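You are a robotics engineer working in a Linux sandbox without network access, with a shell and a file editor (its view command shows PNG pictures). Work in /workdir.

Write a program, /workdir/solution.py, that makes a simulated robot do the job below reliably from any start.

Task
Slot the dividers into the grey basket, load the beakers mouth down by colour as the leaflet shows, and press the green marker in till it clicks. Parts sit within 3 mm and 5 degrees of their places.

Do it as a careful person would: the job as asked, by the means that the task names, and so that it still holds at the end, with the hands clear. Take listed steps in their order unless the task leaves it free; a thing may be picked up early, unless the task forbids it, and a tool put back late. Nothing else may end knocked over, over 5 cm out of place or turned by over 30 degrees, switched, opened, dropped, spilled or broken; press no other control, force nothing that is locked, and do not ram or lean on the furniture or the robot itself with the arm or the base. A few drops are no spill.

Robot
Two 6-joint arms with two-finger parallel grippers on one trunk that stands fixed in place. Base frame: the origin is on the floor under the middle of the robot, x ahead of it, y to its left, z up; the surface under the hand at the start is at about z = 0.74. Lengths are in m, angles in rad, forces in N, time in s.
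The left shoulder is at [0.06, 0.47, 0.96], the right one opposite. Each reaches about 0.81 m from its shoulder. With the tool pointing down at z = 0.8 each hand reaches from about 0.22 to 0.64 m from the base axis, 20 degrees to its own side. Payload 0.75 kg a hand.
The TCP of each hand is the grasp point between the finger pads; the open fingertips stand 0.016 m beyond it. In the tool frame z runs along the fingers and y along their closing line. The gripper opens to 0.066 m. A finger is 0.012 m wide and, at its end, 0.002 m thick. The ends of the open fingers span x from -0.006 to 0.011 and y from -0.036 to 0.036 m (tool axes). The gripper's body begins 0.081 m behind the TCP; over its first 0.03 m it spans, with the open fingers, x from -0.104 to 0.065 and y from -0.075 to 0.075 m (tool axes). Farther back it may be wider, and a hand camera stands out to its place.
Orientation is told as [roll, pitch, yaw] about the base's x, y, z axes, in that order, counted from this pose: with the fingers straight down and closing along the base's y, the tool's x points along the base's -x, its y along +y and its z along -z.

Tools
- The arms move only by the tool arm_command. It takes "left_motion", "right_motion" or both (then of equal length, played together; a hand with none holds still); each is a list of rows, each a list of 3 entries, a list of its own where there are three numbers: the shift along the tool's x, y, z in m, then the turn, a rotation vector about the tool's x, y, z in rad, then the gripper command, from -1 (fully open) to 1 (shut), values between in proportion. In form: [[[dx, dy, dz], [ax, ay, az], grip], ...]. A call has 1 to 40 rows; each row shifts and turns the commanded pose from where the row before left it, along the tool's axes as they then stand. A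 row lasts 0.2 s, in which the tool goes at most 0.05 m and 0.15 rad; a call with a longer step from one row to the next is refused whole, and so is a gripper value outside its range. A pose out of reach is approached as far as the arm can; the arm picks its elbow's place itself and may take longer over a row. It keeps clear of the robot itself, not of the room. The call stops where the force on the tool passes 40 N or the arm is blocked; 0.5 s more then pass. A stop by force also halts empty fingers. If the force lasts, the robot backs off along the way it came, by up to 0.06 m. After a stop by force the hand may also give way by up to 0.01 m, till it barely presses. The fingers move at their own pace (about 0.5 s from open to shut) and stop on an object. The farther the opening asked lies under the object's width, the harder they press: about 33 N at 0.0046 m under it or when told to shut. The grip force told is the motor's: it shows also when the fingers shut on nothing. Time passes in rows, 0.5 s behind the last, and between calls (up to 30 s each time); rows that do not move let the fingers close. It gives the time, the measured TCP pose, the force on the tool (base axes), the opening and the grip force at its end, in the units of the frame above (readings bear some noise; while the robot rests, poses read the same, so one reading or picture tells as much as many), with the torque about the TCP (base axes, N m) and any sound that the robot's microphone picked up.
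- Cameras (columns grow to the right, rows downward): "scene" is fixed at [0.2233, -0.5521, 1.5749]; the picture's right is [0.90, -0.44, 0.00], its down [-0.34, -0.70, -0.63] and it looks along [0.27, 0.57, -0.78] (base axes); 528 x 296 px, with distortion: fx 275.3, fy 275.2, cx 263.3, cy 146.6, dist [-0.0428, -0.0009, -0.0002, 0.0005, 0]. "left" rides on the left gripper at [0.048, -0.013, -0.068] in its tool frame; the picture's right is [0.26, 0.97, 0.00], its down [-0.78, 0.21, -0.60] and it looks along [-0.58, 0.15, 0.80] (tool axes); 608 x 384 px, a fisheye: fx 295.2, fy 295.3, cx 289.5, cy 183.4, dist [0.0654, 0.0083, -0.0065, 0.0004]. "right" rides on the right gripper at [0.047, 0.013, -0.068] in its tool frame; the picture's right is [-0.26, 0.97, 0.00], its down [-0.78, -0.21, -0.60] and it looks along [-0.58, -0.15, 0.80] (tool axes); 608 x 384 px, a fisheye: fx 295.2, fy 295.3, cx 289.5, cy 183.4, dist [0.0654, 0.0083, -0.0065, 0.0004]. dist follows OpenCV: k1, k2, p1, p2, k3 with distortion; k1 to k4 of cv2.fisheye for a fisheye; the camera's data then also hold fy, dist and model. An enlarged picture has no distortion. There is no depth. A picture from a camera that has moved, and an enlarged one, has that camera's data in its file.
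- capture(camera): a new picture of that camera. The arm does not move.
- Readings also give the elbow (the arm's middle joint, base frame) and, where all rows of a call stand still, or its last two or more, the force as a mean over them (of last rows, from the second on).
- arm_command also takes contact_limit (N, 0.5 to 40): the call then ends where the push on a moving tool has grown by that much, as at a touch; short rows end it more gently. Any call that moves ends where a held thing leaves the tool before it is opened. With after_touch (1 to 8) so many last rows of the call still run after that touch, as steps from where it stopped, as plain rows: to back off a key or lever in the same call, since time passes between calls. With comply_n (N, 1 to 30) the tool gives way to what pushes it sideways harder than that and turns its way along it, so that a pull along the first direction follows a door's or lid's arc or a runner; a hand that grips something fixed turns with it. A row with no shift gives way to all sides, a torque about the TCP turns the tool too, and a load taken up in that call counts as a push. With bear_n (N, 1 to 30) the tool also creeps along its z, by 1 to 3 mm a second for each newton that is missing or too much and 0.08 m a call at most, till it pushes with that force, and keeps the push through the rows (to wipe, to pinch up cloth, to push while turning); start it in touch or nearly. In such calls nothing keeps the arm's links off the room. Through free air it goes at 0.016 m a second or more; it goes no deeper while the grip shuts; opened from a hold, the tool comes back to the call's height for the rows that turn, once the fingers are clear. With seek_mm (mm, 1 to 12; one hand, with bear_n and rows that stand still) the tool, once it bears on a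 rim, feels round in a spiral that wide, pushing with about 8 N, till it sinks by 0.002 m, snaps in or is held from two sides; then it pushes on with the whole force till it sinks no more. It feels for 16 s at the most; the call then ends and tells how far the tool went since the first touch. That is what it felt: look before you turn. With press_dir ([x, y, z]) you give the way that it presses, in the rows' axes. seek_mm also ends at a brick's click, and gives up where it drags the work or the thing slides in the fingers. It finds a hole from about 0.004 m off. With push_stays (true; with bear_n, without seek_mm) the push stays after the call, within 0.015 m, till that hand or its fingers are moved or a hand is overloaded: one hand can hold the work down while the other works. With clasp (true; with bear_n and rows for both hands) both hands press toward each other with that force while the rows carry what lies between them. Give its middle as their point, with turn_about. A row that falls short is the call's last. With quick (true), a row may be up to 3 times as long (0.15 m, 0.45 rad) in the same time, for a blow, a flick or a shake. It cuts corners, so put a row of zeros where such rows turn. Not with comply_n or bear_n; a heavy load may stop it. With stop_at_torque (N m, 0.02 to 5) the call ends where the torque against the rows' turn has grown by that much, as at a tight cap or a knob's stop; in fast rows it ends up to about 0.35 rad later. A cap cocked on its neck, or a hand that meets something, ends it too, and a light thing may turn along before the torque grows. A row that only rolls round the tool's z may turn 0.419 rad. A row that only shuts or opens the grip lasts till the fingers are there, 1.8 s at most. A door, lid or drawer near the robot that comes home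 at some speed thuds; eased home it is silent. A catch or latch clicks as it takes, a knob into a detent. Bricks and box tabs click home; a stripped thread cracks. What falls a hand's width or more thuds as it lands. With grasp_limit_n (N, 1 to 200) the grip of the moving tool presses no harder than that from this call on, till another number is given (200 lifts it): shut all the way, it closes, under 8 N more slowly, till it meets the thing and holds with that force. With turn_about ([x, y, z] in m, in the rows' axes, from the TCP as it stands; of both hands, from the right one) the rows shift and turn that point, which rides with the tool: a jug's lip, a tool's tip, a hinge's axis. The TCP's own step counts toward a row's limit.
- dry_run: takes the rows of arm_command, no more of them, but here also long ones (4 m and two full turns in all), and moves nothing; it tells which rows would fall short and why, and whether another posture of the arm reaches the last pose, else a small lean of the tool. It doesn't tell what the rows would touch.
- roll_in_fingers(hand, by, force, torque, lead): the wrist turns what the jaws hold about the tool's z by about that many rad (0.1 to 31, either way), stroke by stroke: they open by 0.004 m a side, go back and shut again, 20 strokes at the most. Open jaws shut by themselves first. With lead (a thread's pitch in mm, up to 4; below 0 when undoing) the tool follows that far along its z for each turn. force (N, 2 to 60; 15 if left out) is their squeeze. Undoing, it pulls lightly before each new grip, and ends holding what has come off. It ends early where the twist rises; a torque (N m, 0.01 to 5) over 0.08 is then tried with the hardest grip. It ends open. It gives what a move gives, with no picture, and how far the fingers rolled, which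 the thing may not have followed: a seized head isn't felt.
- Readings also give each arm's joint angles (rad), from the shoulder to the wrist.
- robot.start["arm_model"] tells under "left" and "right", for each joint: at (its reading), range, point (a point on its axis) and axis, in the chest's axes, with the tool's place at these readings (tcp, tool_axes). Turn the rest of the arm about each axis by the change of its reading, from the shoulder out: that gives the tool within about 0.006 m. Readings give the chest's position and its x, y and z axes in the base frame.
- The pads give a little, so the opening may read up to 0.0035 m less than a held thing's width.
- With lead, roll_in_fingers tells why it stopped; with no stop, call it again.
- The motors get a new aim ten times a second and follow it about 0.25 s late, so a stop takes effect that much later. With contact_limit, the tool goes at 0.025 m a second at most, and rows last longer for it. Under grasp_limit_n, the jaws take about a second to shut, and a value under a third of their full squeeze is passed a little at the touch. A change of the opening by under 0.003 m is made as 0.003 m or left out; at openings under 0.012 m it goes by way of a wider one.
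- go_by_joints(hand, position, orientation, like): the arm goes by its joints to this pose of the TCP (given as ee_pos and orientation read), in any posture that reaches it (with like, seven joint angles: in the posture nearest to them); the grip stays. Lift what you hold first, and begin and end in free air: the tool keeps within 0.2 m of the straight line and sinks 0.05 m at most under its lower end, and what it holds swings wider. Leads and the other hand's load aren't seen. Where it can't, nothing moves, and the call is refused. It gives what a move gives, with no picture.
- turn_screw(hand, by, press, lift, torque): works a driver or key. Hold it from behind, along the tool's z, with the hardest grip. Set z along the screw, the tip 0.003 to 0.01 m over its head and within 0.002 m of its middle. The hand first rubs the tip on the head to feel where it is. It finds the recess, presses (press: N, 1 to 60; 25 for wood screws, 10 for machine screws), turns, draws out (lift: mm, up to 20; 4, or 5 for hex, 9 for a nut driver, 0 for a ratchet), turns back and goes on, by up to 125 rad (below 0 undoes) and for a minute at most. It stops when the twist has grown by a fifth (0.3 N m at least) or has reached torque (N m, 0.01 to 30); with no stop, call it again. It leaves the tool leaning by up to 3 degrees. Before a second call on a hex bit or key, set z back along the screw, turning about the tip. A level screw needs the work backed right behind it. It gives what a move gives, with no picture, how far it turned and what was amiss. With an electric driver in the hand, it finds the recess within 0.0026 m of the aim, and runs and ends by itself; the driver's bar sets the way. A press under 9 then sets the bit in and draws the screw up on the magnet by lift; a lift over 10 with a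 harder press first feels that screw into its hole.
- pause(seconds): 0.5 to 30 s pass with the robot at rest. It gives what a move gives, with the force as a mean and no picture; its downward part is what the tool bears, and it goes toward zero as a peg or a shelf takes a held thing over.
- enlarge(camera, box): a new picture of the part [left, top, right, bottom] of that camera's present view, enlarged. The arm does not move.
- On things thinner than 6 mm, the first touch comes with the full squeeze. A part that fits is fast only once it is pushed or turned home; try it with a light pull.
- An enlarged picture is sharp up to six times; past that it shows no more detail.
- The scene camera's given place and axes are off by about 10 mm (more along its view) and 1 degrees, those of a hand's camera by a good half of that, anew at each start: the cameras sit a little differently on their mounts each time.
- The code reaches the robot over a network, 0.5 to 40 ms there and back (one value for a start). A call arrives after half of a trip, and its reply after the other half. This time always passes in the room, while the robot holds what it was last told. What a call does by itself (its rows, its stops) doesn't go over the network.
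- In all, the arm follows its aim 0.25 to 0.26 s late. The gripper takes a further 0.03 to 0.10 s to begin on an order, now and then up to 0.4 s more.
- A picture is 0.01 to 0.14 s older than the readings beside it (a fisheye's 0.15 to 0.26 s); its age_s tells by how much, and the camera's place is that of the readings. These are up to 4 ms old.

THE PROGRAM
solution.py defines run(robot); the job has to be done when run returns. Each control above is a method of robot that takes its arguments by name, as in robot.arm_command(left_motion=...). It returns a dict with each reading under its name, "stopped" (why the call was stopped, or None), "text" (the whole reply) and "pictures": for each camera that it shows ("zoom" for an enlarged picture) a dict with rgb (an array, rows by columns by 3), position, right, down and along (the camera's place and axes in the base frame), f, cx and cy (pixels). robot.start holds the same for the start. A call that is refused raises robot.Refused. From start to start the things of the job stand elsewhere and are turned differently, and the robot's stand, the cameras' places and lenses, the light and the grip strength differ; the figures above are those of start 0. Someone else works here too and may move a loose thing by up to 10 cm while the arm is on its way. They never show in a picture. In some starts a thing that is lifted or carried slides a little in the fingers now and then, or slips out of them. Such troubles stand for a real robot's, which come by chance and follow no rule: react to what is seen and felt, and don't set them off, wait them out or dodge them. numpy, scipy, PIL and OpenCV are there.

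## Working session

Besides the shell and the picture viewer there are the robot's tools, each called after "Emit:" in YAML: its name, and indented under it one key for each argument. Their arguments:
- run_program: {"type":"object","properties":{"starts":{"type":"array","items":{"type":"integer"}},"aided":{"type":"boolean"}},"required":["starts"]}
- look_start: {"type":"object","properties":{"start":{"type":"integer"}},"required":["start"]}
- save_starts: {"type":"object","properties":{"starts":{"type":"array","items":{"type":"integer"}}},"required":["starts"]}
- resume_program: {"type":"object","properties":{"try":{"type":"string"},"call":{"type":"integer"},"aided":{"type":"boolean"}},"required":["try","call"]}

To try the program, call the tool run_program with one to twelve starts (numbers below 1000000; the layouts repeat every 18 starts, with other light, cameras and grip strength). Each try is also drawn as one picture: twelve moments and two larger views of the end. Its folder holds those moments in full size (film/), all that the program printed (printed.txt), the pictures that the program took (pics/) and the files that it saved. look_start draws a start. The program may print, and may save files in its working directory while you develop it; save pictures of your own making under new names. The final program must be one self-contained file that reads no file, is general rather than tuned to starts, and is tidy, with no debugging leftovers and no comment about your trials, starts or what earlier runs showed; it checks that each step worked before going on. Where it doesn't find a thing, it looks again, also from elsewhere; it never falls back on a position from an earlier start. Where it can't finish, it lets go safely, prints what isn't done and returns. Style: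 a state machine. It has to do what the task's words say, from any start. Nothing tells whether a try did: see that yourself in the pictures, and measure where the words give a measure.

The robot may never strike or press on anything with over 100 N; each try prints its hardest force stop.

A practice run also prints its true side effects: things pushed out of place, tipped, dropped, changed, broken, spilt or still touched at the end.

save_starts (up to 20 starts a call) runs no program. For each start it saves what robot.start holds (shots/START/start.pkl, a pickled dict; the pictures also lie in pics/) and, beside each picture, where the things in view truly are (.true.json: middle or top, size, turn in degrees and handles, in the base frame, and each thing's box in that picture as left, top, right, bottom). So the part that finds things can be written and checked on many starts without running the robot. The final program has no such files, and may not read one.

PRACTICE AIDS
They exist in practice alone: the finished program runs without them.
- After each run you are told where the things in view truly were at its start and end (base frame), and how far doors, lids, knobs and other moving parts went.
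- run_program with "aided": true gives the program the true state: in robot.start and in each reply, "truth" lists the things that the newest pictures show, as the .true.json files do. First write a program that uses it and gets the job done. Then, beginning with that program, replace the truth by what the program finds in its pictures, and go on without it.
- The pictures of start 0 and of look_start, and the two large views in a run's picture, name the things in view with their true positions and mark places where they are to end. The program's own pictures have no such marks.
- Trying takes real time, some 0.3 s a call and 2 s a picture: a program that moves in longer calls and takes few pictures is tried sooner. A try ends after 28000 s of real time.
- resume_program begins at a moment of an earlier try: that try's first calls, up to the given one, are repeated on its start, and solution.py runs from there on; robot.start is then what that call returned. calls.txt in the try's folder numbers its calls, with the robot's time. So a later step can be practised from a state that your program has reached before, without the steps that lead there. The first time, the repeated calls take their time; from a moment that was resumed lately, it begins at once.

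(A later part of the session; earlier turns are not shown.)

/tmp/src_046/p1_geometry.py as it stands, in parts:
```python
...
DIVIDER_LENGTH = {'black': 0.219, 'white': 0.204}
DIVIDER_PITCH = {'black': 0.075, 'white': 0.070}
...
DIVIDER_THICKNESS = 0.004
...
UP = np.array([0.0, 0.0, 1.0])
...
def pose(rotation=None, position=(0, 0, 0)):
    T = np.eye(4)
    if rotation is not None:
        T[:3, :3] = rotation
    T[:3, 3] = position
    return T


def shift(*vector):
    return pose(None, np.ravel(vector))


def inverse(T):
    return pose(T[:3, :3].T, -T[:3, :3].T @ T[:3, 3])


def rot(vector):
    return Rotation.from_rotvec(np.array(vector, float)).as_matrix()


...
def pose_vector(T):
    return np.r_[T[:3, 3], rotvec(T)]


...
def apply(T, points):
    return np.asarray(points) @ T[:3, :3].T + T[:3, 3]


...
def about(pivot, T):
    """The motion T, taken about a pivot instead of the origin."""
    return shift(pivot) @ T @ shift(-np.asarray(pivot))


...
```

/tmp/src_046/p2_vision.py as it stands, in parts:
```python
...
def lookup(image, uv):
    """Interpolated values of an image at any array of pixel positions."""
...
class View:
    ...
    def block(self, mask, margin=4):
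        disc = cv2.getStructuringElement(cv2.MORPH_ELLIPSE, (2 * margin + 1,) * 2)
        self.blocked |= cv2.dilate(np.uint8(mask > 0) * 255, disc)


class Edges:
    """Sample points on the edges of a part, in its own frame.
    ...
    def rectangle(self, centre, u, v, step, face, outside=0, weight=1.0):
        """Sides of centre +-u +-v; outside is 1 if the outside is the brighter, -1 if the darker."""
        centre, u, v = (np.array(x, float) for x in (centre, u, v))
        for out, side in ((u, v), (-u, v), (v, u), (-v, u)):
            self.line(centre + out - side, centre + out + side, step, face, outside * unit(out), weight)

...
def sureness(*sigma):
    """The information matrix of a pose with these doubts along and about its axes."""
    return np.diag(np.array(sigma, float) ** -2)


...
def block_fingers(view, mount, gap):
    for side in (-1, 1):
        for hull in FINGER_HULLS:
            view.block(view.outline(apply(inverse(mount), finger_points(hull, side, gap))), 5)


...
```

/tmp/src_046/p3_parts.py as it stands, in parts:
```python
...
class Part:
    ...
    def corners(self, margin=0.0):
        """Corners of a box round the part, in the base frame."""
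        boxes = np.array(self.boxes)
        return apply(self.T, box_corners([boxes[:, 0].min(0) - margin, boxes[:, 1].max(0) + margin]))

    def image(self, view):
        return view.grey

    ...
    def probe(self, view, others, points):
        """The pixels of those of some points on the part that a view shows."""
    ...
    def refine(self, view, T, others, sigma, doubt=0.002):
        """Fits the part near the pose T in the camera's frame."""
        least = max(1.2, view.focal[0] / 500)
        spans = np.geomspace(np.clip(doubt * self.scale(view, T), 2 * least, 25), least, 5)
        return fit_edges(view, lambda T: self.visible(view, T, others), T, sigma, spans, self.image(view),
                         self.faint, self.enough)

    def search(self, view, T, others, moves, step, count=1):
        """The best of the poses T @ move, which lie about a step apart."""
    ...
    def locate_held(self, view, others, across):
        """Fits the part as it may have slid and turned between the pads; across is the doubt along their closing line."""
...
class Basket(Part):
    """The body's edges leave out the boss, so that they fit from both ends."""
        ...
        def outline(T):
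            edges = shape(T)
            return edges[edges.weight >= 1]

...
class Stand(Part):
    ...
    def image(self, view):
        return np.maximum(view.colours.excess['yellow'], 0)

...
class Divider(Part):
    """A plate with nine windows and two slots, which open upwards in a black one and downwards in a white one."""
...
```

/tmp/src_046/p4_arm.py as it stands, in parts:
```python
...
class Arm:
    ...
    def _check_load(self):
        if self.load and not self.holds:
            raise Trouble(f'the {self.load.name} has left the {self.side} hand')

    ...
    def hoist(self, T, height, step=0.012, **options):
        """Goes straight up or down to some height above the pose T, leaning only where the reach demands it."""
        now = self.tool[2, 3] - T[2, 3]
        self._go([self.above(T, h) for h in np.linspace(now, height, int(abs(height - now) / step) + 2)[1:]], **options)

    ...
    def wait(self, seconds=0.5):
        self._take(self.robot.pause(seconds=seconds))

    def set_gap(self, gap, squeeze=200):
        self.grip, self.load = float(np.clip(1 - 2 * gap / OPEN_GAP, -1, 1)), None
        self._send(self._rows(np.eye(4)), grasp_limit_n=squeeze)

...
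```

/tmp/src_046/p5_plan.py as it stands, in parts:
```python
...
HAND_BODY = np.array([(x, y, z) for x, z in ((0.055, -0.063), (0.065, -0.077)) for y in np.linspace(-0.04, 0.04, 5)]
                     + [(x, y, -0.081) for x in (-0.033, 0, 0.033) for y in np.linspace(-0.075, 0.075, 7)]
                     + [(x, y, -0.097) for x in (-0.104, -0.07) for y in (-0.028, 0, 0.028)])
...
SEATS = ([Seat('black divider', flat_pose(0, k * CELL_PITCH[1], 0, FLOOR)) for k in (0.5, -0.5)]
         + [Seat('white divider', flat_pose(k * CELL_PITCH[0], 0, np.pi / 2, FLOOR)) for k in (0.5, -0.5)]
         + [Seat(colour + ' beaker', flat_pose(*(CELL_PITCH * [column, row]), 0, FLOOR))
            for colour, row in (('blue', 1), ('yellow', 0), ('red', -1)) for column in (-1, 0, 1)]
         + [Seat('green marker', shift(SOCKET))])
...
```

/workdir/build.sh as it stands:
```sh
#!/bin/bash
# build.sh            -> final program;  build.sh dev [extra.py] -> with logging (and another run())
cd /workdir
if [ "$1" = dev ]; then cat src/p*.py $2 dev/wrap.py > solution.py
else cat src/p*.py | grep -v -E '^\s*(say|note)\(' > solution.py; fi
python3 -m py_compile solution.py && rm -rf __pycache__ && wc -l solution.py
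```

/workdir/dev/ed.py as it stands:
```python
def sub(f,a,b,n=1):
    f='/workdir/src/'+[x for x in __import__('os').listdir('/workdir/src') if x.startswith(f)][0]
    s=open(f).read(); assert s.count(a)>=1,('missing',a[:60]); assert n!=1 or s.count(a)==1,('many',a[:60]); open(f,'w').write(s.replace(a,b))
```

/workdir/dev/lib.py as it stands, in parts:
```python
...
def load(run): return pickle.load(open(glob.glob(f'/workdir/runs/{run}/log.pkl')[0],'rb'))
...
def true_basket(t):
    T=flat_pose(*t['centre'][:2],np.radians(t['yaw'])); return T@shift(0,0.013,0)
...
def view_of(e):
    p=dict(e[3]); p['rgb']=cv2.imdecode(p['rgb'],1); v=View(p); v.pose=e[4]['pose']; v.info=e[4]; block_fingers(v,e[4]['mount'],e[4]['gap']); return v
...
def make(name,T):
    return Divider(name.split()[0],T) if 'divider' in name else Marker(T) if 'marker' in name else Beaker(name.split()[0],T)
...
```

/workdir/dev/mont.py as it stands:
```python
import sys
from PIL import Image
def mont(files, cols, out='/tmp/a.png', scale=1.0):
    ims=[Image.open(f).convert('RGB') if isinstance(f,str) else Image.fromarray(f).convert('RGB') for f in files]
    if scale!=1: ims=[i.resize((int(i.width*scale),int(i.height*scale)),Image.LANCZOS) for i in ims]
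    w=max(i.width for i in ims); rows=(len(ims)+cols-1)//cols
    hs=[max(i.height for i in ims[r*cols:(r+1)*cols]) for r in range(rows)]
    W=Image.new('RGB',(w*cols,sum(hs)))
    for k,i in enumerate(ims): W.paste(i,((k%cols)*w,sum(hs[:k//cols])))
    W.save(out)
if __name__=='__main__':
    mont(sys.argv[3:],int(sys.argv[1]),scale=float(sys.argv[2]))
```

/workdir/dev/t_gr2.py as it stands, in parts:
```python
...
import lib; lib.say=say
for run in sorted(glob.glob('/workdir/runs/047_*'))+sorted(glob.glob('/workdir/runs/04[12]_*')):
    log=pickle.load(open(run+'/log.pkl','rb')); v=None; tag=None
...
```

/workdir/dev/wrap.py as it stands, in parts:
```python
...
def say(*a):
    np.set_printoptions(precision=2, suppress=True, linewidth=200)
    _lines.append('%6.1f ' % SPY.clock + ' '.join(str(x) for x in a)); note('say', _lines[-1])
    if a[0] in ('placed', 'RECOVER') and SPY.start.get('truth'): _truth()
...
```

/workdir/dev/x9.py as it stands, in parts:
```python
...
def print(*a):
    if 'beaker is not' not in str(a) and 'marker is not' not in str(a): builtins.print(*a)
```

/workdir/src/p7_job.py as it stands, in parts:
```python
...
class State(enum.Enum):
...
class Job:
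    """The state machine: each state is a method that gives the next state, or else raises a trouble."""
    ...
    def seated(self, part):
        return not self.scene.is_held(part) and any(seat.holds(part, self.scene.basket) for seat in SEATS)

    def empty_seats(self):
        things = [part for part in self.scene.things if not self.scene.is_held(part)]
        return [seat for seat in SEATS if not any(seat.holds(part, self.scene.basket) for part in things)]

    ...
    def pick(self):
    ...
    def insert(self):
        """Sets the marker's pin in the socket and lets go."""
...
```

View /tmp/a.png

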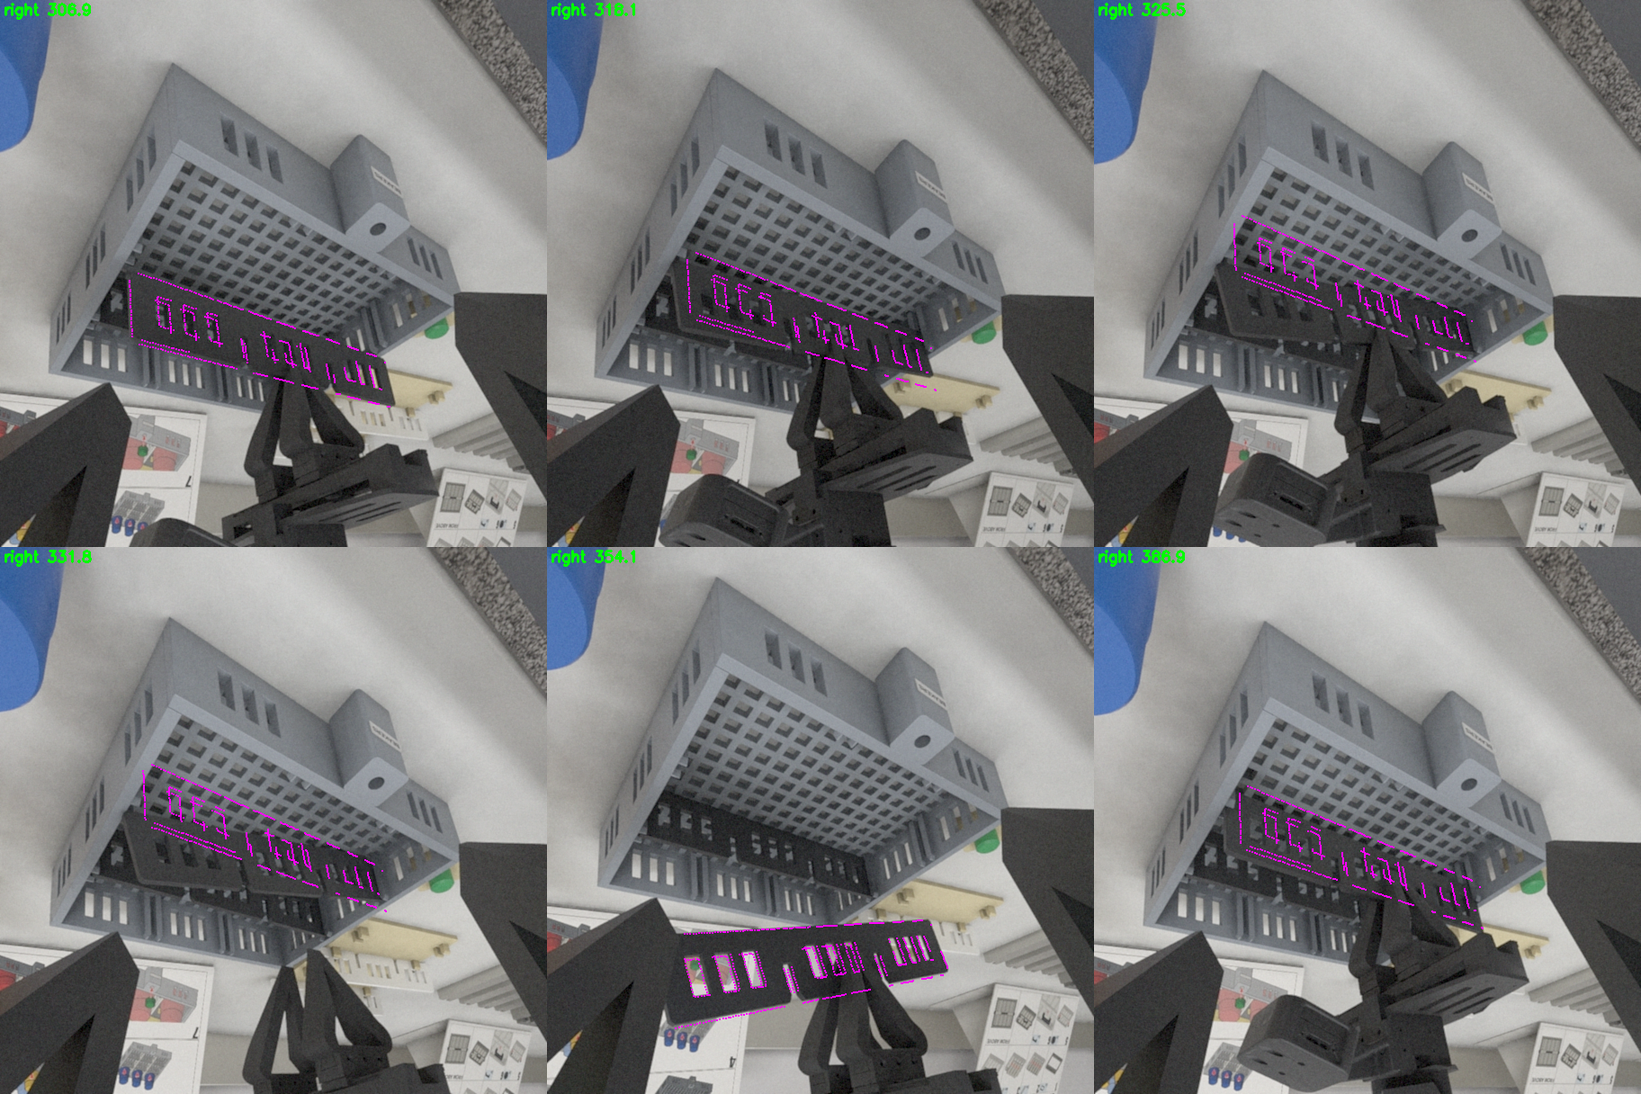

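```bash
cd /workdir/dev && cat > t_dv0.py <<'EOF'
# collects all divider fits from the side, with the truth
from lib import *
C=[]
for run in sorted(glob.glob('/workdir/runs/03[3-9]_*')+glob.glob('/workdir/runs/04[0-57]_*')):
    try: log=pickle.load(open(run+'/log.pkl','rb'))
    except Exception: continue
    v=None; survey=False; basket=None
    for e in log:
        if e[0]=='view':
            v=e; basket=next((t for t in (e[5] or []) if 'basket' in t['name']),basket)
        if e[0]=='note' and e[1]=='part' and 'divider' in e[2] and v[5] and len(e)>5 and '_survey' not in v[2]:
            ts=[t for t in v[5] if e[2] in t['name']]
            if not ts: continue
            t=min(ts,key=lambda t:np.linalg.norm(t['centre']-apply(e[4],Divider.middle)))
            C.append(dict(run=run.split('/')[-1],view=v[:5],name=e[2],prior=e[3],fit=e[4],pose=e[5],truth=t,basket=basket,check=e[3] is e[4]))
pickle.dump(C,open('/tmp/dv.pkl','wb')); print(len(C),C[5]['truth'],C[5]['view'][2])
EOF
python3 t_dv0.py; ls -la /tmp/dv.pkl; sed -n 197,240p ../src/p2*
```

```text
2015 {'name': 'long black divider', 'centre': [0.503, 0.183, 0.875], 'size': [0.219, 0.004, 0.044], 'yaw': 24.0, 'tilt': 1, 'foot_top_z': [0.852, 0.898]} look/side_view
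-rw-r--r-- 1 agent agent 1029524664 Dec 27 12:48 /tmp/dv.pkl
def fit_edges(view, shape, T, sigma, spans, image=None, faint=0.025, enough=0.2):
    """Refines the pose T of a part in the camera's frame; sigma tells how far T may be off.

    shape(T) gives the edges that are to be seen at a pose.
    """
    image = view.grey if image is None else image
    start, prior = T, sureness(*sigma) if np.ndim(sigma) == 1 else sigma
    information, match, count = np.zeros((6, 6)), 0.0, 0
    for span in spans:
        edges = shape(T)
        if len(edges) < 8:
            return Fit(T)
        uv, normal, signed = edge_frames(view, edges, T)
        offset, strength = find_steps(image, uv, normal, signed, span, enough)
        target, found = uv + normal * offset[:, None], strength > faint
        for _ in range(4):
            error = ((target - view.project(apply(T, edges.point))) * normal).sum(1)
            weight = found / (1 + (error / (0.3 * span)) ** 2) ** 2 / max(0.6, 0.4 * span) ** 2
            J = pose_jacobian(view, edges.point, normal, T)
            information = J.T @ (J * weight[:, None])
            pull = J.T @ (weight * error) - prior @ pose_vector(inverse(start) @ T)
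            T = T @ small_pose(np.linalg.solve(information + prior, pull))
        good = found & (np.abs(error) < 0.8 * view.focal[0] / 300)
        match, count = good @ edges.weight / edges.weight.sum(), int(good.sum())
    return Fit(T, information, match, count)


def search_edges(view, edges, T, moves, blur, image=None, enough=0.15):
    """Scores poses T @ move by the contrast that they put under the edges."""
    image = cv2.GaussianBlur(view.grey if image is None else image, (0, 0), blur)
    slopes = np.dstack([cv2.Sobel(image, cv2.CV_32F, *d) for d in ((1, 0), (0, 1))]) * blur * 0.31
    slopes[view.blocked > 0] = 0
    slopes[[0, -1]] = slopes[:, [0, -1]] = 0
    _, normal, signed = edge_frames(view, edges, T)
    scores = []
    for chunk in np.array_split(T @ moves, 1 + len(moves) * len(edges) // 200000):
        slope = lookup(slopes, view.project(apply_each(chunk, edges.point)))
        across = (slope * normal).sum(-1)
        sideways = np.abs((slope * normal[:, ::-1] * [-1, 1]).sum(-1))
        merit = np.clip(np.where(signed, across, np.abs(across)) - sideways, -enough, enough)
        scores.append(merit @ edges.weight / edges.weight.sum() / enough)
    return np.concatenate(scores)
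```

```bash
cd /workdir/dev && cat > t_dv1.py <<'EOF'
from lib import *
C=pickle.load(open('/tmp/dv.pkl','rb'))
def errs(c,T):
    d=make(c['name'],T); t=c['truth']; z=d.corners()[:,2]
    B=[T for n,T in c['view'][4]['parts'] if n=='basket'][0]; off=(true_basket(c['basket'])[:3,3]-B[:3,3])*[1,1,0]
    e=T[:3,:3].T@(apply(T,d.middle)+off-t['centre'])
    return np.r_[e[0],e[1],z.min()-t['foot_top_z'][0],z.max()-t['foot_top_z'][1]]*1e3
if __name__=='__main__':
    E=np.array([errs(c,c['fit']) for c in C]); W=np.abs(E[:,[0,2,3]]).max(1)
    for col in('black','white'):
        k=np.array([col in c['name'] for c in C]); print(col,k.sum(),np.percentile(np.abs(E[k]),[50,90,99],axis=0).T.ravel(),(W[k]>4).sum(),(W[k]>8).sum())
    for c,e,w in zip(C,E,W):
        if w>4.5: print(c['run'],'%.1f'%c['view'][4]['clock'],c['name'][:5],'check' if c['check'] else '',e.round(),'z %.0f tilt %d'%((c['truth']['foot_top_z'][0]-0.746)*1e3,c['truth']['tilt']))
    keep=[c for i,(c,w) in enumerate(zip(C,W)) if w>3.5 or i%8==0]; pickle.dump(keep,open('/tmp/dv_small.pkl','wb')); print(len(keep))
EOF
python3 t_dv1.py | tr -s ' ' | sed 's/_start/:/' | cut -c1-90 | awk 'NR<=2 || NR%2==0' | head -60
```

```text
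black 1051 [ 0.47 1.15 10.7 0.61 1.4 2.37 0.69 2.36 4.91 0.66 2.15 10.14] 57 26
white 964 [0.38 0.93 8.33 0.5 1.17 1.88 0.59 1.25 1.8 0.72 1.48 2.04] 25 15
033:78 395.5 white [8. 0. 0. 1.] z 0 tilt 180
033:79 566.7 white check [ 8. -1. 2. 2.] z 0 tilt 180
033:81 427.4 white check [-9. -1. 2. 2.] z 0 tilt 180
033:83 364.1 black [-0. 1. 10. -9.] z 22 tilt 6
033:83 392.5 black [-1. -0. -1. -5.] z 51 tilt 1
033:83 411.3 black [10. 1. -2. 3.] z -1 tilt 13
036:1001 319.2 black [ 1. 1. -4. -8.] z 45 tilt 2
036:1004 260.8 black [ 2. -1. -5. 2.] z 0 tilt 0
036:1005 337.3 black [17. 0. -1. -1.] z 31 tilt 1
036:1007 293.4 black [16. -0. 0. 0.] z 31 tilt 1
037:1013 387.9 white [ 8. -1. 2. 2.] z 0 tilt 180
037:1015 341.7 black [ 0. 0. -5. -3.] z 33 tilt 0
037:1022 488.0 white [16. -1. -0. 2.] z 0 tilt 180
039:1024 270.3 black [-0. -0. -7. -2.] z 0 tilt 0
039:1024 374.6 black [ 0. -0. 4. -15.] z 25 tilt 5
039:1024 406.2 black [15. 1. -0. -1.] z 50 tilt 1
039:1024 423.2 black [16. -0. -1. -3.] z 51 tilt 8
039:1026 269.2 black [-1. 0. -2. -7.] z 29 tilt 1
041:1042 318.1 black [ -2. -0. 10. -10.] z 23 tilt 6
041:1042 331.8 black check [-11. -2. 6. -38.] z 0 tilt 12
041:1042 386.9 black [-10. 1. -9. -8.] z 30 tilt 0
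041:1042 543.5 white check [ 8. -0. 1. 1.] z 0 tilt 180
041:1048 399.9 white check [8. 1. 1. 1.] z 0 tilt 180
041:1053 411.9 white [ 9. -0. 0. 2.] z 0 tilt 180
042:1055 657.4 white check [ 8. -1. 1. 1.] z 0 tilt 180
042:1064 290.9 black [-0. -1. 5. -1.] z 22 tilt 3
045:1070 353.1 black [ -8. -1. 4. -25.] z 17 tilt 8
045:1070 581.7 white [ 8. -2. 1. 2.] z 0 tilt 180
047:1074 396.3 black [-7. 2. -0. -0.] z 53 tilt 0
047:1074 411.4 black [ -1. 0. -1. -12.] z -1 tilt 13
047:1074 448.6 black [-16. 0. 0. -1.] z 20 tilt 7
047:1074 554.3 white check [-151. -216. -1. 0.] z 0 tilt 180
047:1077 297.9 black check [-1. 70. 5. 5.] z 0 tilt 0
047:1077 544.4 white check [9. 1. 1. 1.] z 0 tilt 180
047:1079 253.9 black check [-12. 70. -6. -6.] z 0 tilt 0
332
```

```bash
cd /workdir/dev && cat > t_dv2.py <<'EOF'
from lib import *
import importlib.util
src=open('t_dv1.py').read(); exec(src[src.index('def errs'):src.index("if __name__")])
C=[c for c in pickle.load(open('/tmp/dv_small.pkl','rb')) if np.abs(errs(c,c['fit'])[1])<20]
def setup(c):
    v=view_of(c['view']); info=c['view'][4]
    for side,tool,gap in info['others']:
        if side!=c['view'][1]:
            into=inverse(v.pose)@tool; block_fingers(v,inverse(into),gap); v.block(v.outline(apply(into,np.vstack([HAND_BODY,HAND_BODY[::3]-0.12*UP]))))
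    v.pose=c['pose']; parts=[Basket(T) if n=='basket' else make(n,T) for n,T in info['parts'] if n!='stand']
    d=min((p for p in parts if p.name==c['name']),key=lambda p:np.linalg.norm(p.place-c['prior'][:3,3]))
    if np.linalg.norm(d.place-c['prior'][:3,3])>0.03: d=make(c['name'],min((parts[0].T@s.T for s in SEATS[:4] if s.name==c['name']),key=lambda T:np.linalg.norm(T[:3,3]-c['prior'][:3,3])))
    elif not c['check']: d.T=c['prior']
    return v,d,parts
def face(d):
    x,z=np.meshgrid(np.arange(-d.half+0.002,d.half-0.0019,0.0025),np.arange(0.002,0.0425,0.0025)); x,z=x.ravel(),z.ravel()
    win=(np.abs(x[:,None]-d.windows).min(1)<0.006)&(np.abs(z-0.022)<0.0115); slot=(np.abs(np.abs(x)-DIVIDER_PITCH[d.colour]/2)<0.0045)&((z>0.02) if d.colour=='black' else (z<0.024))
    return np.column_stack([x,0*x,z])[~win&~slot]
def feats(v,d,parts,T):
    keep=d.T; d.T=T; P=face(d); P[:,1]=np.sign(apply(inverse(T),v.pose[:3,3])[1])*0.002; uv=d.probe(v,parts,P); d.T=keep
    im=cv2.GaussianBlur(d.image(v),(0,0),1.0); g=np.hypot(*[cv2.Sobel(im,cv2.CV_32F,*k) for k in((1,0),(0,1))])/8
    if len(uv)<10: return [0]*5
    val=lookup(im,uv); gr=lookup(g,uv); dev=np.abs(val-np.median(val))
    return [np.mean(dev<0.1),np.mean(dev<0.2),np.mean(gr<0.015),np.mean(gr<0.03),np.mean((dev<0.15)&(gr<0.025))]
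if __name__=='__main__':
  out=[]; part=int(sys.argv[1])
  for c in C[part::2]:
    v,d,parts=setup(c); self=d
    T, ticks, to_pinch = inverse(v.pose) @ d.T, np.arange(-7, 8), np.eye(6)
    to_pinch[:3, 3:] = np.cross(np.eye(3), d.pinch).T
    prior = to_pinch.T @ sureness(0.005, 0.0006, 0.005, 0.008, 0.08, 0.003) @ to_pinch
    fits=[(0,0,d.refine(v,T,parts,prior,0.0025))]
    for stage,(step, tip_step) in enumerate(((0.0018, d.tip_step), (0.003, 2.5 * d.tip_step)),1):
        moves = np.array([shift(step * x, 0, step * z) @ about(d.pinch, pose(rot([0, tip_step * tip, 0]))) for x, z, tip in itertools.product(ticks, ticks, ticks)])
        fits+=[(stage,k,d.refine(v,s,parts,prior,1.4*step)) for k,s in enumerate(d.search(v,T,parts,moves,step,5))]
    rows=[]
    for stage,k,f in fits:
        W=v.pose@f.T; e=errs(c,W); ch=pose_vector(about(-d.pinch,inverse(d.T)@W))
        rows.append([stage,k,f.match,f.count,np.abs(e[[0,2,3]]).max(),np.abs(e[2:]).max(),ch[0],ch[2],ch[4]]+feats(v,d,parts,W))
    out.append((c['run'],c['view'][4]['clock'],c['name'],np.array(rows)))
  pickle.dump(out,open(f'/tmp/dv_f{part}.pkl','wb'))
EOF
time (OMP_NUM_THREADS=1 python3 t_dv2.py 0 & OMP_NUM_THREADS=1 python3 t_dv2.py 1; wait)
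cat > t_dv3.py <<'EOF'
import pickle,numpy as np
O=pickle.load(open('/tmp/dv_f0.pkl','rb'))+pickle.load(open('/tmp/dv_f1.pkl','rb'))
def ev(tag,pick):
    s=tag
    for col in('black','white'):
        E=np.array([r[pick(r),4:6] for _,_,n,r in O if col in n]); s+='   %s n=%d any>4.5:%d >8:%d z>4.5:%d z>8:%d'%(col,len(E),(E[:,0]>4.5).sum(),(E[:,0]>8).sum(),(E[:,1]>4.5).sum(),(E[:,1]>8).sum())
    print(s)
def old(r):
    for st in(1,2):
        k=np.argmax(np.where((r[:,0]<=st)&(r[:,1]<2),r[:,2]+0.03*(r[:,0]==0),-1))
        if r[k,2]>0.52: break
    return k
ev('oracle ',lambda r:r[:,4].argmin()); ev('oracle2',lambda r:np.where(r[:,1]<2,r[:,4],99).argmin()); ev('old    ',old); ev('all    ',lambda r:np.argmax(r[:,2]+0.03*(r[:,0]==0)))
for f in range(5):
    for lam in(1,3):
        ev('f%d l%d  '%(f,lam),lambda r:np.argmax(r[:,2]+0.03*(r[:,0]==0)+lam*r[:,9+f]))
EOF
python3 t_dv3.py
```

```text
oracle    black n=186 any>4.5:11 >8:4 z>4.5:8 z>8:3   white n=142 any>4.5:0 >8:0 z>4.5:0 z>8:0
oracle2   black n=186 any>4.5:15 >8:7 z>4.5:12 z>8:6   white n=142 any>4.5:0 >8:0 z>4.5:0 z>8:0
old       black n=186 any>4.5:46 >8:25 z>4.5:31 z>8:16   white n=142 any>4.5:21 >8:12 z>4.5:0 z>8:0
all       black n=186 any>4.5:40 >8:19 z>4.5:25 z>8:8   white n=142 any>4.5:25 >8:19 z>4.5:0 z>8:0
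f0 l1     black n=186 any>4.5:22 >8:10 z>4.5:15 z>8:4   white n=142 any>4.5:26 >8:25 z>4.5:0 z>8:0
f0 l3     black n=186 any>4.5:18 >8:8 z>4.5:12 z>8:4   white n=142 any>4.5:43 >8:43 z>4.5:0 z>8:0
f1 l1     black n=186 any>4.5:24 >8:12 z>4.5:15 z>8:4   white n=142 any>4.5:25 >8:25 z>4.5:0 z>8:0
f1 l3     black n=186 any>4.5:18 >8:6 z>4.5:13 z>8:3   white n=142 any>4.5:42 >8:42 z>4.5:0 z>8:0
f2 l1     black n=186 any>4.5:24 >8:11 z>4.5:16 z>8:5   white n=142 any>4.5:22 >8:18 z>4.5:0 z>8:0
f2 l3     black n=186 any>4.5:18 >8:5 z>4.5:15 z>8:4   white n=142 any>4.5:25 >8:24 z>4.5:0 z>8:0
f3 l1     black n=186 any>4.5:22 >8:10 z>4.5:15 z>8:4   white n=142 any>4.5:14 >8:13 z>4.5:0 z>8:0
f3 l3     black n=186 any>4.5:16 >8:4 z>4.5:13 z>8:3   white n=142 any>4.5:12 >8:12 z>4.5:0 z>8:0
f4 l1     black n=186 any>4.5:22 >8:9 z>4.5:16 z>8:4   white n=142 any>4.5:26 >8:25 z>4.5:0 z>8:0
f4 l3     black n=186 any>4.5:18 >8:6 z>4.5:14 z>8:4   white n=142 any>4.5:37 >8:37 z>4.5:0 z>8:0
real	2m58.374s
user	5m40.186s
sys	0m7.214s
```

```bash
cd /workdir && sed -n 15,40p src/p2* && python3 - <<'EOF'
import sys; sys.path.insert(0,'/workdir/dev')
from ed import sub
sub('p3', '''            starts = self.search(view, T, others, moves, step, 2)
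            fits += [self.refine(view, start, others, prior, 1.4 * step) for start in starts]
            fit = max(fits, key=lambda fit: fit.match + 0.03 * (fit is fits[0]))
            if fit.match > self.least_match + 0.1:
                break
        return view.pose @ fit.T, fit
''', '''            starts = self.search(view, T, others, moves, step, 4)
            fits += [self.refine(view, start, others, prior, 1.4 * step) for start in starts]
            fit = max(fits, key=lambda fit: self.merit(view, fit, others) + 0.03 * (fit is fits[0]))
            if fit.match > 0.75:
                break
        return view.pose @ fit.T, fit

    def merit(self, view, fit, others):
        return fit.match
''')
sub('p3', '''    def probe(self, view, others, points):
        """The pixels of those of some points on the part that a view shows."""
        points = apply(self.T, points)
''', '''    def probe(self, view, others, points):
        """The pixels of those of some points of the base frame that a view shows."""
''')
sub('p3', "uv = self.probe(view, others, band)", "uv = self.probe(view, others, apply(self.T, band))")
sub('p3', "uv = self.probe(view, others, top)", "uv = self.probe(view, others, apply(self.T, top))")
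sub('p3', '''        self.windows = np.array([cell * pitch + k * 0.016 for cell in (-1, 0, 1) for k in (-1, 0, 1)])
        self.sides = Edges()
        for x in self.windows:
            self.sides.rectangle([x, 0, 0.022], [0.0045, 0, 0], 0.01 * UP, self.spacing, (0, 0, 0), -1, 0.6)
        slotted, plain, out = (height, 0, UP) if colour == 'black' else (0, height, -UP)
''', '''        windows = np.array([cell * pitch + k * 0.016 for cell in (-1, 0, 1) for k in (-1, 0, 1)])
        slotted, plain, out = (height, 0, UP) if colour == 'black' else (0, height, -UP)
        self.face = np.array([(x, 0, z) for x in np.arange(0.002 - self.half, self.half - 0.001, 0.0025)
                              for z in np.arange(0.002, height - 0.001, 0.0025)
                              if (np.abs(x - windows).min() > 0.006 or abs(z - 0.022) > 0.0115)
                              and (abs(abs(x) - pitch / 2) > 0.0045 or abs(z - slotted) > 0.024)])
        self.sides = Edges()
        for x in windows:
            self.sides.rectangle([x, 0, 0.022], [0.0045, 0, 0], 0.01 * UP, self.spacing, (0, 0, 0), -1, 0.6)
''')
sub('p3', '''    def edges(self, eye):
        """Outlines, which lie on the far face''', '''    def plainness(self, view, T, others):
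        """The share of the plate's face that shows no pattern if its pose in the camera's frame is T."""
        near = [0, np.sign(inverse(T)[1, 3]) * DIVIDER_THICKNESS / 2, 0]
        uv = self.probe(view, others, apply(view.pose @ T, self.face + near))
        slope = np.hypot(*np.gradient(cv2.GaussianBlur(self.image(view), (0, 0), 1)))
        return np.mean(lookup(slope, uv) < 0.03) if len(uv) else 0.0

    def merit(self, view, fit, others):
        """Edges alone may take the basket's grid for the plate's windows, so a plain face counts too."""
        return fit.match + 3 * self.plainness(view, fit.T, others)

    def edges(self, eye):
        """Outlines, which lie on the far face''')
EOF
grep -n 'windows\|probe(' src/*.py | cut -c1-120
cd dev && cat > t_dv4.py <<'EOF'
src=open('t_dv2.py').read(); exec(src[:src.index("if __name__=='__main__':\n  out")])
if sys.argv[1]=='0':
    E=collections.defaultdict(list); t0=time.time()
    for c in C:
        v,d,parts=setup(c); T,f=d.locate_held(v,parts,0.0006); e=np.abs(errs(c,T)); E[d.colour].append([e[[0,2,3]].max(),e[2:].max(),f.match,d.plainness(v,f.T,parts),f.count])
        if e[2:].max()>6 or e[0]>10: print(c['run'],c['view'][4]['clock'],d.colour,errs(c,T).round(),np.array(E[d.colour][-1][2:]),'old',errs(c,c['fit']).round())
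    for k,e in E.items():
        e=np.array(e); print(k,len(e),(e[:,:2]>4.5).sum(0),(e[:,:2]>8).sum(0),np.percentile(e[:,2:4],[0,2,10,50],axis=0).T.ravel())
    print((time.time()-t0)/len(C))
else:
  R=collections.defaultdict(list)
  for run in sorted(glob.glob('/workdir/runs/047_*')):
    log=pickle.load(open(run+'/log.pkl','rb')); v=None; tag=None
    for e in log:
        if e[0]=='view': v=e
        if e[0]=='note' and e[1]=='say' and 'SURVEY' in e[2]: tag=e[2].split()[-1]
        if e[0]=='note' and e[1]=='part' and tag:
            view=view_of(v); view.pose=e[5]; parts=[Basket(T) if n=='basket' else make(n,T) for n,T in v[4]['parts'] if n!='stand']
            d=make(e[2],min((parts[0].T@s.T for s in SEATS[:4] if s.name==e[2]),key=lambda T:np.linalg.norm(T[:3,3]-e[3][:3,3])))
            T,f=d.locate_held(view,parts,0.0006); R[tag,d.colour].append([f.match,d.plainness(view,f.T,parts),np.abs(apply(inverse(d.T)@T,d.feet)[:,2]).max()*1e3]); tag=None
  for k,a in R.items(): print(k,len(a),np.percentile(np.array(a),[0,10,50,90,100],axis=0).T.ravel())
EOF
(OMP_NUM_THREADS=1 python3 t_dv4.py 0 > /tmp/o0 & OMP_NUM_THREADS=1 python3 t_dv4.py 1 > /tmp/o1; wait); cat /tmp/o0 /tmp/o1 | tr -s ' '
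```

```text
class View:
    """A picture, its lens, the camera's pose and a mask of the pixels that are not to be used."""

    def __init__(self, picture):
        self.rgb = picture['rgb']
        self.size = np.array(self.rgb.shape[1::-1])
        self.focal = np.array([picture['f'], picture.get('fy', picture['f'])])
        self.centre = np.array([picture['cx'], picture['cy']])
        self.lens = picture.get('model')
        self.dist = picture.get('dist')
        axes = np.transpose([picture['right'], picture['down'], picture['along']])
        self.pose = pose(Rotation.from_matrix(axes).as_matrix(), picture['position'])
        self.log_rgb = np.log(cv2.GaussianBlur(np.float32(self.rgb), (0, 0), 0.7) + 8)
        self.grey = np.log(cv2.GaussianBlur(np.float32(self.rgb).mean(2), (0, 0), 0.7) + 15)
        self.blocked, self.height_doubt = np.zeros(self.rgb.shape[:2], np.uint8), 0.0025

    def colours(self):
        return Colours(self)

    def _stretch(self, t):
        k, t2 = self.dist, t * t
        if self.lens == 'fisheye':
            return 1 + t2 * (k[0] + t2 * (k[1] + t2 * (k[2] + t2 * k[3])))
        return 1 + np.minimum(t2, 2) * (k[0] + np.minimum(t2, 2) * k[1]) if self.lens else 1

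src/p3_parts.py:76:    def probe(self, view, others, points):
src/p3_parts.py:320:    """A plate with nine windows and two slots, which open upwards in a black one and downwards in a
src/p3_parts.py:333:        windows = np.array([cell * pitch + k * 0.016 for cell in (-1, 0, 1) for k in (-1, 0, 1)])
src/p3_parts.py:337:                              if (np.abs(x - windows).min() > 0.006 or abs(z - 0.022) > 0.0115)
src/p3_parts.py:340:        for x in windows:
src/p3_parts.py:359:        uv = self.probe(view, others, apply(self.T, band))
src/p3_parts.py:367:        uv = self.probe(view, others, apply(view.pose @ T, self.face + near))
src/p3_parts.py:372:        """Edges alone may take the basket's grid for the plate's windows, so a plain face counts to
src/p3_parts.py:439:        uv = self.probe(view, others, apply(self.T, top))
033_start78 395.5 white [16. -0. 1. 1.] [ 0.77 0.45 209. ] old [8. 0. 0. 1.]
033_start79 560.5 white [-16. -1. 2. 1.] [ 0.6 0.49 150. ] old [-0. -0. -0. 1.]
033_start83 364.1 black [-0. 1. 10. -9.] [ 0.51 0.67 149. ] old [-0. 1. 10. -9.]
033_start83 403.2 black [ 2. -1. 7. -10.] [ 0.52 0.67 149. ] old [ -2. -1. 5. -10.]
037_start1013 387.9 white [16. -1. 1. 2.] [ 0.7 0.4 197. ] old [ 8. -1. 2. 2.]
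041_start1042 318.1 black [ 5. 0. 10. -10.] [ 0.55 0.64 171. ] old [ -2. -0. 10. -10.]
041_start1042 543.5 white [16. -0. 1. 1.] [ 0.67 0.43 202. ] old [ 8. -0. 1. 1.]
041_start1050 410.4 white [-17. -0. 2. 2.] [ 0.51 0.41 121. ] old [ 8. -1. 1. 2.]
041_start1053 411.9 white [-15. 0. 1. 1.] [ 0.62 0.43 154. ] old [ 9. -0. 0. 2.]
045_start1070 360.2 black [-2. 2. -2. -7.] [ 0.66 0.79 256. ] old [ -1. 2. 6. -10.]
047_start1074 789.1 black [ 1. -0. -6. 5.] [ 0.44 0.42 210. ] old [ 1. 1. -2. -1.]
047_start1077 544.4 white [-16. 1. 1. 2.] [ 0.72 0.42 235. ] old [9. 1. 1. 1.]
black 186 [17 14] [4 3] [0.25 0.4 0.47 0.64 0.41 0.47 0.59 0.78]
white 142 [7 0] [7 0] [0.45 0.5 0.65 0.89 0.35 0.39 0.44 0.63]
0.7992695097516223
('present', 'black') 91 [0.4 0.46 0.64 0.84 0.91 0.36 0.42 0.61 0.77 0.81 0.13 0.31 0.75 2.41 6.19]
('absent', 'white') 42 [ 0.37 0.4 0.51 0.64 0.68 0.04 0.08 0.14 0.26 0.38 0.04 0.31 6.48 22.21 53.07]
('present', 'white') 42 [0.5 0.63 0.87 0.94 0.95 0.34 0.39 0.56 0.62 0.64 0.24 0.28 0.59 1.74 3.02]
('absent', 'black') 8 [ 0.34 0.36 0.43 0.52 0.55 0.08 0.09 0.28 0.4 0.47 5.56 5.75 19.31 20.73 21.68]
```

```bash
cd /workdir/dev && cat > t_dv5.py <<'EOF'
import pickle,numpy as np
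exec(open('t_dv3.py').read().split("ev('oracle ")[0])
def mk(lam,n,stop,gate=0.0,bonus=0.03):
    def pick(r):
        for st in(1,2):
            k=np.argmax(np.where((r[:,0]<=st)&(r[:,1]<n),r[:,2]+bonus*(r[:,0]==0)+lam*r[:,12]-gate*(r[:,2]<=0.42),-9))
            if r[k,2]>stop: break
        return k
    return pick
for a in [(3,4,.75),(2,4,.75),(1.5,4,.75),(5,4,.75),(3,5,.75),(3,4,.75,0,.06),(3,4,.75,0,.1),(2,4,.75,0,.06)]:
    p=mk(*a); low=[(r[p(r),2].round(2),r[p(r),4].round()) for _,_,n,r in O if r[p(r),2]<=0.42]
    ev(str(a).ljust(22),p); print('      low',' '.join('%.2f/%d'%x for x in low))
print('old low',[(r[old(r),2].round(2),r[old(r),4].round()) for _,_,n,r in O if r[old(r),2]<=0.42])
EOF
python3 t_dv5.py
```

```text
(3, 4, 0.75)             black n=186 any>4.5:17 >8:4 z>4.5:14 z>8:3   white n=142 any>4.5:10 >8:10 z>4.5:0 z>8:0
      low 0.26/2 0.40/0 0.42/1 0.39/1 0.41/4 0.25/2 0.32/3 0.41/1 0.39/2 0.41/2
(2, 4, 0.75)             black n=186 any>4.5:19 >8:6 z>4.5:14 z>8:3   white n=142 any>4.5:11 >8:11 z>4.5:0 z>8:0
      low 0.26/2 0.40/0 0.42/1 0.41/4 0.25/2 0.32/3 0.41/1 0.39/2 0.41/2
(1.5, 4, 0.75)           black n=186 any>4.5:20 >8:6 z>4.5:15 z>8:3   white n=142 any>4.5:13 >8:13 z>4.5:0 z>8:0
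      low 0.26/2 0.40/0 0.42/1 0.25/2 0.41/1 0.39/2 0.41/2
(5, 4, 0.75)             black n=186 any>4.5:17 >8:5 z>4.5:14 z>8:4   white n=142 any>4.5:8 >8:8 z>4.5:0 z>8:0
      low 0.26/2 0.40/0 0.42/1 0.39/1 0.41/4 0.25/2 0.32/3 0.41/1 0.29/9 0.39/2 0.41/2
(3, 5, 0.75)             black n=186 any>4.5:16 >8:4 z>4.5:13 z>8:3   white n=142 any>4.5:10 >8:10 z>4.5:0 z>8:0
      low 0.26/2 0.40/0 0.42/1 0.39/1 0.41/4 0.25/2 0.32/3 0.41/1 0.39/2 0.41/2
(3, 4, 0.75, 0, 0.06)    black n=186 any>4.5:16 >8:4 z>4.5:13 z>8:3   white n=142 any>4.5:8 >8:8 z>4.5:0 z>8:0
      low 0.26/2 0.40/0 0.42/1 0.39/1 0.40/0 0.25/2 0.32/3 0.41/1 0.36/1 0.41/2 0.37/1
(3, 4, 0.75, 0, 0.1)     black n=186 any>4.5:16 >8:4 z>4.5:13 z>8:3   white n=142 any>4.5:2 >8:2 z>4.5:0 z>8:0
      low 0.26/2 0.40/0 0.42/1 0.39/1 0.40/0 0.25/2 0.32/3 0.42/1 0.41/1 0.36/1 0.41/2 0.37/1
(2, 4, 0.75, 0, 0.06)    black n=186 any>4.5:18 >8:5 z>4.5:14 z>8:3   white n=142 any>4.5:6 >8:6 z>4.5:0 z>8:0
      low 0.26/2 0.40/0 0.42/1 0.39/1 0.40/0 0.25/2 0.32/3 0.41/1 0.36/1 0.41/2
old low [(np.float64(0.39), np.float64(2.0)), (np.float64(0.41), np.float64(2.0))]
```

```bash
cd /workdir && grep -n 'Basket\.good\|Basket\.least' src/*.py | cut -c1-140 && python3 - <<'EOF'
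import sys; sys.path.insert(0,'/workdir/dev')
from ed import sub
sub('p3', "return fit.match + 3 * self.plainness(view, fit.T, others)", "return fit.match / 3 + self.plainness(view, fit.T, others)")
sub('p3', '''    @classmethod
    def good(cls, fit, lenience=0.0):
        return fit.match > cls.least_match - lenience and fit.count >= cls.least_count
''', '''    def good(self, fit, lenience=0.0):
        return fit.match > self.least_match - lenience and fit.count >= self.least_count
''')
sub('p6', "Basket.good(", "self.basket.good(", 0)
sub('p3', "    least_match, play = 0.42, (0.012, 0.04)\n", "    play = 0.012, 0.04\n")
sub('p3', '''        self.colour, self.half = colour, DIVIDER_LENGTH[colour] / 2
''', '''        self.colour, self.half, self.least_match = colour, DIVIDER_LENGTH[colour] / 2, 0.3 if colour == 'black' else 0.42
''')
EOF
grep -n '\.good(' src/*.py | awk '{print length($0), $0}' | cut -c1-175; cd dev; sed -i "s/^if sys.argv\[1\]=='0':/if sys.argv[1]=='0':\n    os.environ['X']='1'/" t_dv4.py;  (OMP_NUM_THREADS=1 python3 t_dv4.py 0 > /tmp/o0 & OMP_NUM_THREADS=1 python3 t_dv4.py 1 > /tmp/o1; wait); cat /tmp/o0 /tmp/o1 | tr -s ' '
```

```text
src/p6_scene.py:179:            if Basket.good(fit):
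src/p6_scene.py:190:        fit = best_fit(fit for fit in fits if fit.count >= Basket.least_count)
src/p6_scene.py:210:            if Basket.good(fit) and calibration.surprise(view, fit) < 8:
src/p6_scene.py:273:        if fit.count * (fit.match - 0.5) < 12 or (moved and not Basket.good(fit)):
57 src/p6_scene.py:179:            if self.basket.good(fit):
97 src/p6_scene.py:210:            if self.basket.good(fit) and calibration.surprise(view, fit) < 8:
107 src/p6_scene.py:273:        if fit.count * (fit.match - 0.5) < 12 or (moved and not self.basket.good(fit)):
105 src/p6_scene.py:307:        there = part.good(fit, lenience) and part.coloured(view, self.parts)[1] > 0.6
46 src/p6_scene.py:322:        if part.good(fit):
49 src/p6_scene.py:324:        return part.good(fit)
98 src/p6_scene.py:381:        return T if marker.good(fit) and np.hypot(*T[:2, 3]) < 0.004 else None
93 src/p6_scene.py:391:        return divider.good(fit) and not self.sees_through(view, divider)
113 src/p6_scene.py:427:                                or part.good(part.locate(view, stock, 0.002, *part.play)[1])]
033_start83 364.1 black [-0. 1. 10. -9.] [ 0.51 0.67 149. ] old [-0. 1. 10. -9.]
033_start83 403.2 black [ 2. -1. 7. -10.] [ 0.52 0.67 149. ] old [ -2. -1. 5. -10.]
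041_start1042 318.1 black [ 5. 0. 10. -10.] [ 0.55 0.64 171. ] old [ -2. -0. 10. -10.]
041_start1050 410.4 white [-17. -0. 2. 2.] [ 0.51 0.41 121. ] old [ 8. -1. 1. 2.]
045_start1070 360.2 black [-2. 2. -2. -7.] [ 0.66 0.79 256. ] old [ -1. 2. 6. -10.]
047_start1077 544.4 white [-16. 1. 1. 2.] [ 0.72 0.42 235. ] old [9. 1. 1. 1.]
black 186 [16 13] [4 3] [0.25 0.37 0.46 0.63 0.41 0.47 0.59 0.78]
white 142 [2 0] [2 0] [0.45 0.5 0.64 0.89 0.35 0.39 0.44 0.63]
0.829653048660697
('present', 'black') 91 [0.34 0.45 0.64 0.84 0.91 0.34 0.43 0.61 0.77 0.81 0.13 0.3 0.7 1.59 3.64]
('absent', 'white') 42 [ 0.37 0.4 0.5 0.64 0.68 0.04 0.08 0.14 0.26 0.38 0.04 0.42 1.96 22.21 53.07]
('present', 'white') 42 [0.47 0.63 0.87 0.94 0.95 0.33 0.39 0.56 0.62 0.64 0.24 0.29 0.58 1.57 2.57]
('absent', 'black') 8 [ 0.34 0.36 0.43 0.52 0.55 0.08 0.09 0.28 0.4 0.47 5.56 5.75 19.31 20.73 21.68]
```

```bash
cd /workdir && cat > dev/x9.py <<'EOF'


# test harness: one divider is let go, high over the basket or on its way down
_watch = Job.watch
_n = [0, False]
def _watch2(self):
    h = _watch(self)
    r = int(abs(self.robot.start['left_ee_pos'][0]) * 1e4); k, high = r % 4, (r // 4) % 3
    placed = sum(self.seated(p) for p in self.scene.things)
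    if not _n[1] and placed == k and (h.max() > 0.07, 0.045 < h.max() < 0.07, 0.01 < h.max() < 0.04)[high]:
        say('TEST drop', k, high)
        _n[1] = True; arm = self.move.arm; load = arm.load
        arm.set_gap(0.012); arm.wait(); arm.hoist(arm.tool, 0.04, 0.01); arm.set_gap(0); arm.load = load
        arm._check_load()
    return h
Job.watch = _watch2
_choose = Job.choose
def _choose2(self):
    return _choose(self) if any('divider' in e.name for e in self.empty_seats()) else State.FINISH
Job.choose = _choose2
import builtins
def print(*a):
    if 'beaker is not' not in str(a) and 'marker is not' not in str(a): builtins.print(*a)
EOF
./build.sh dev dev/x9.py
```

```text
3037 solution.py
```

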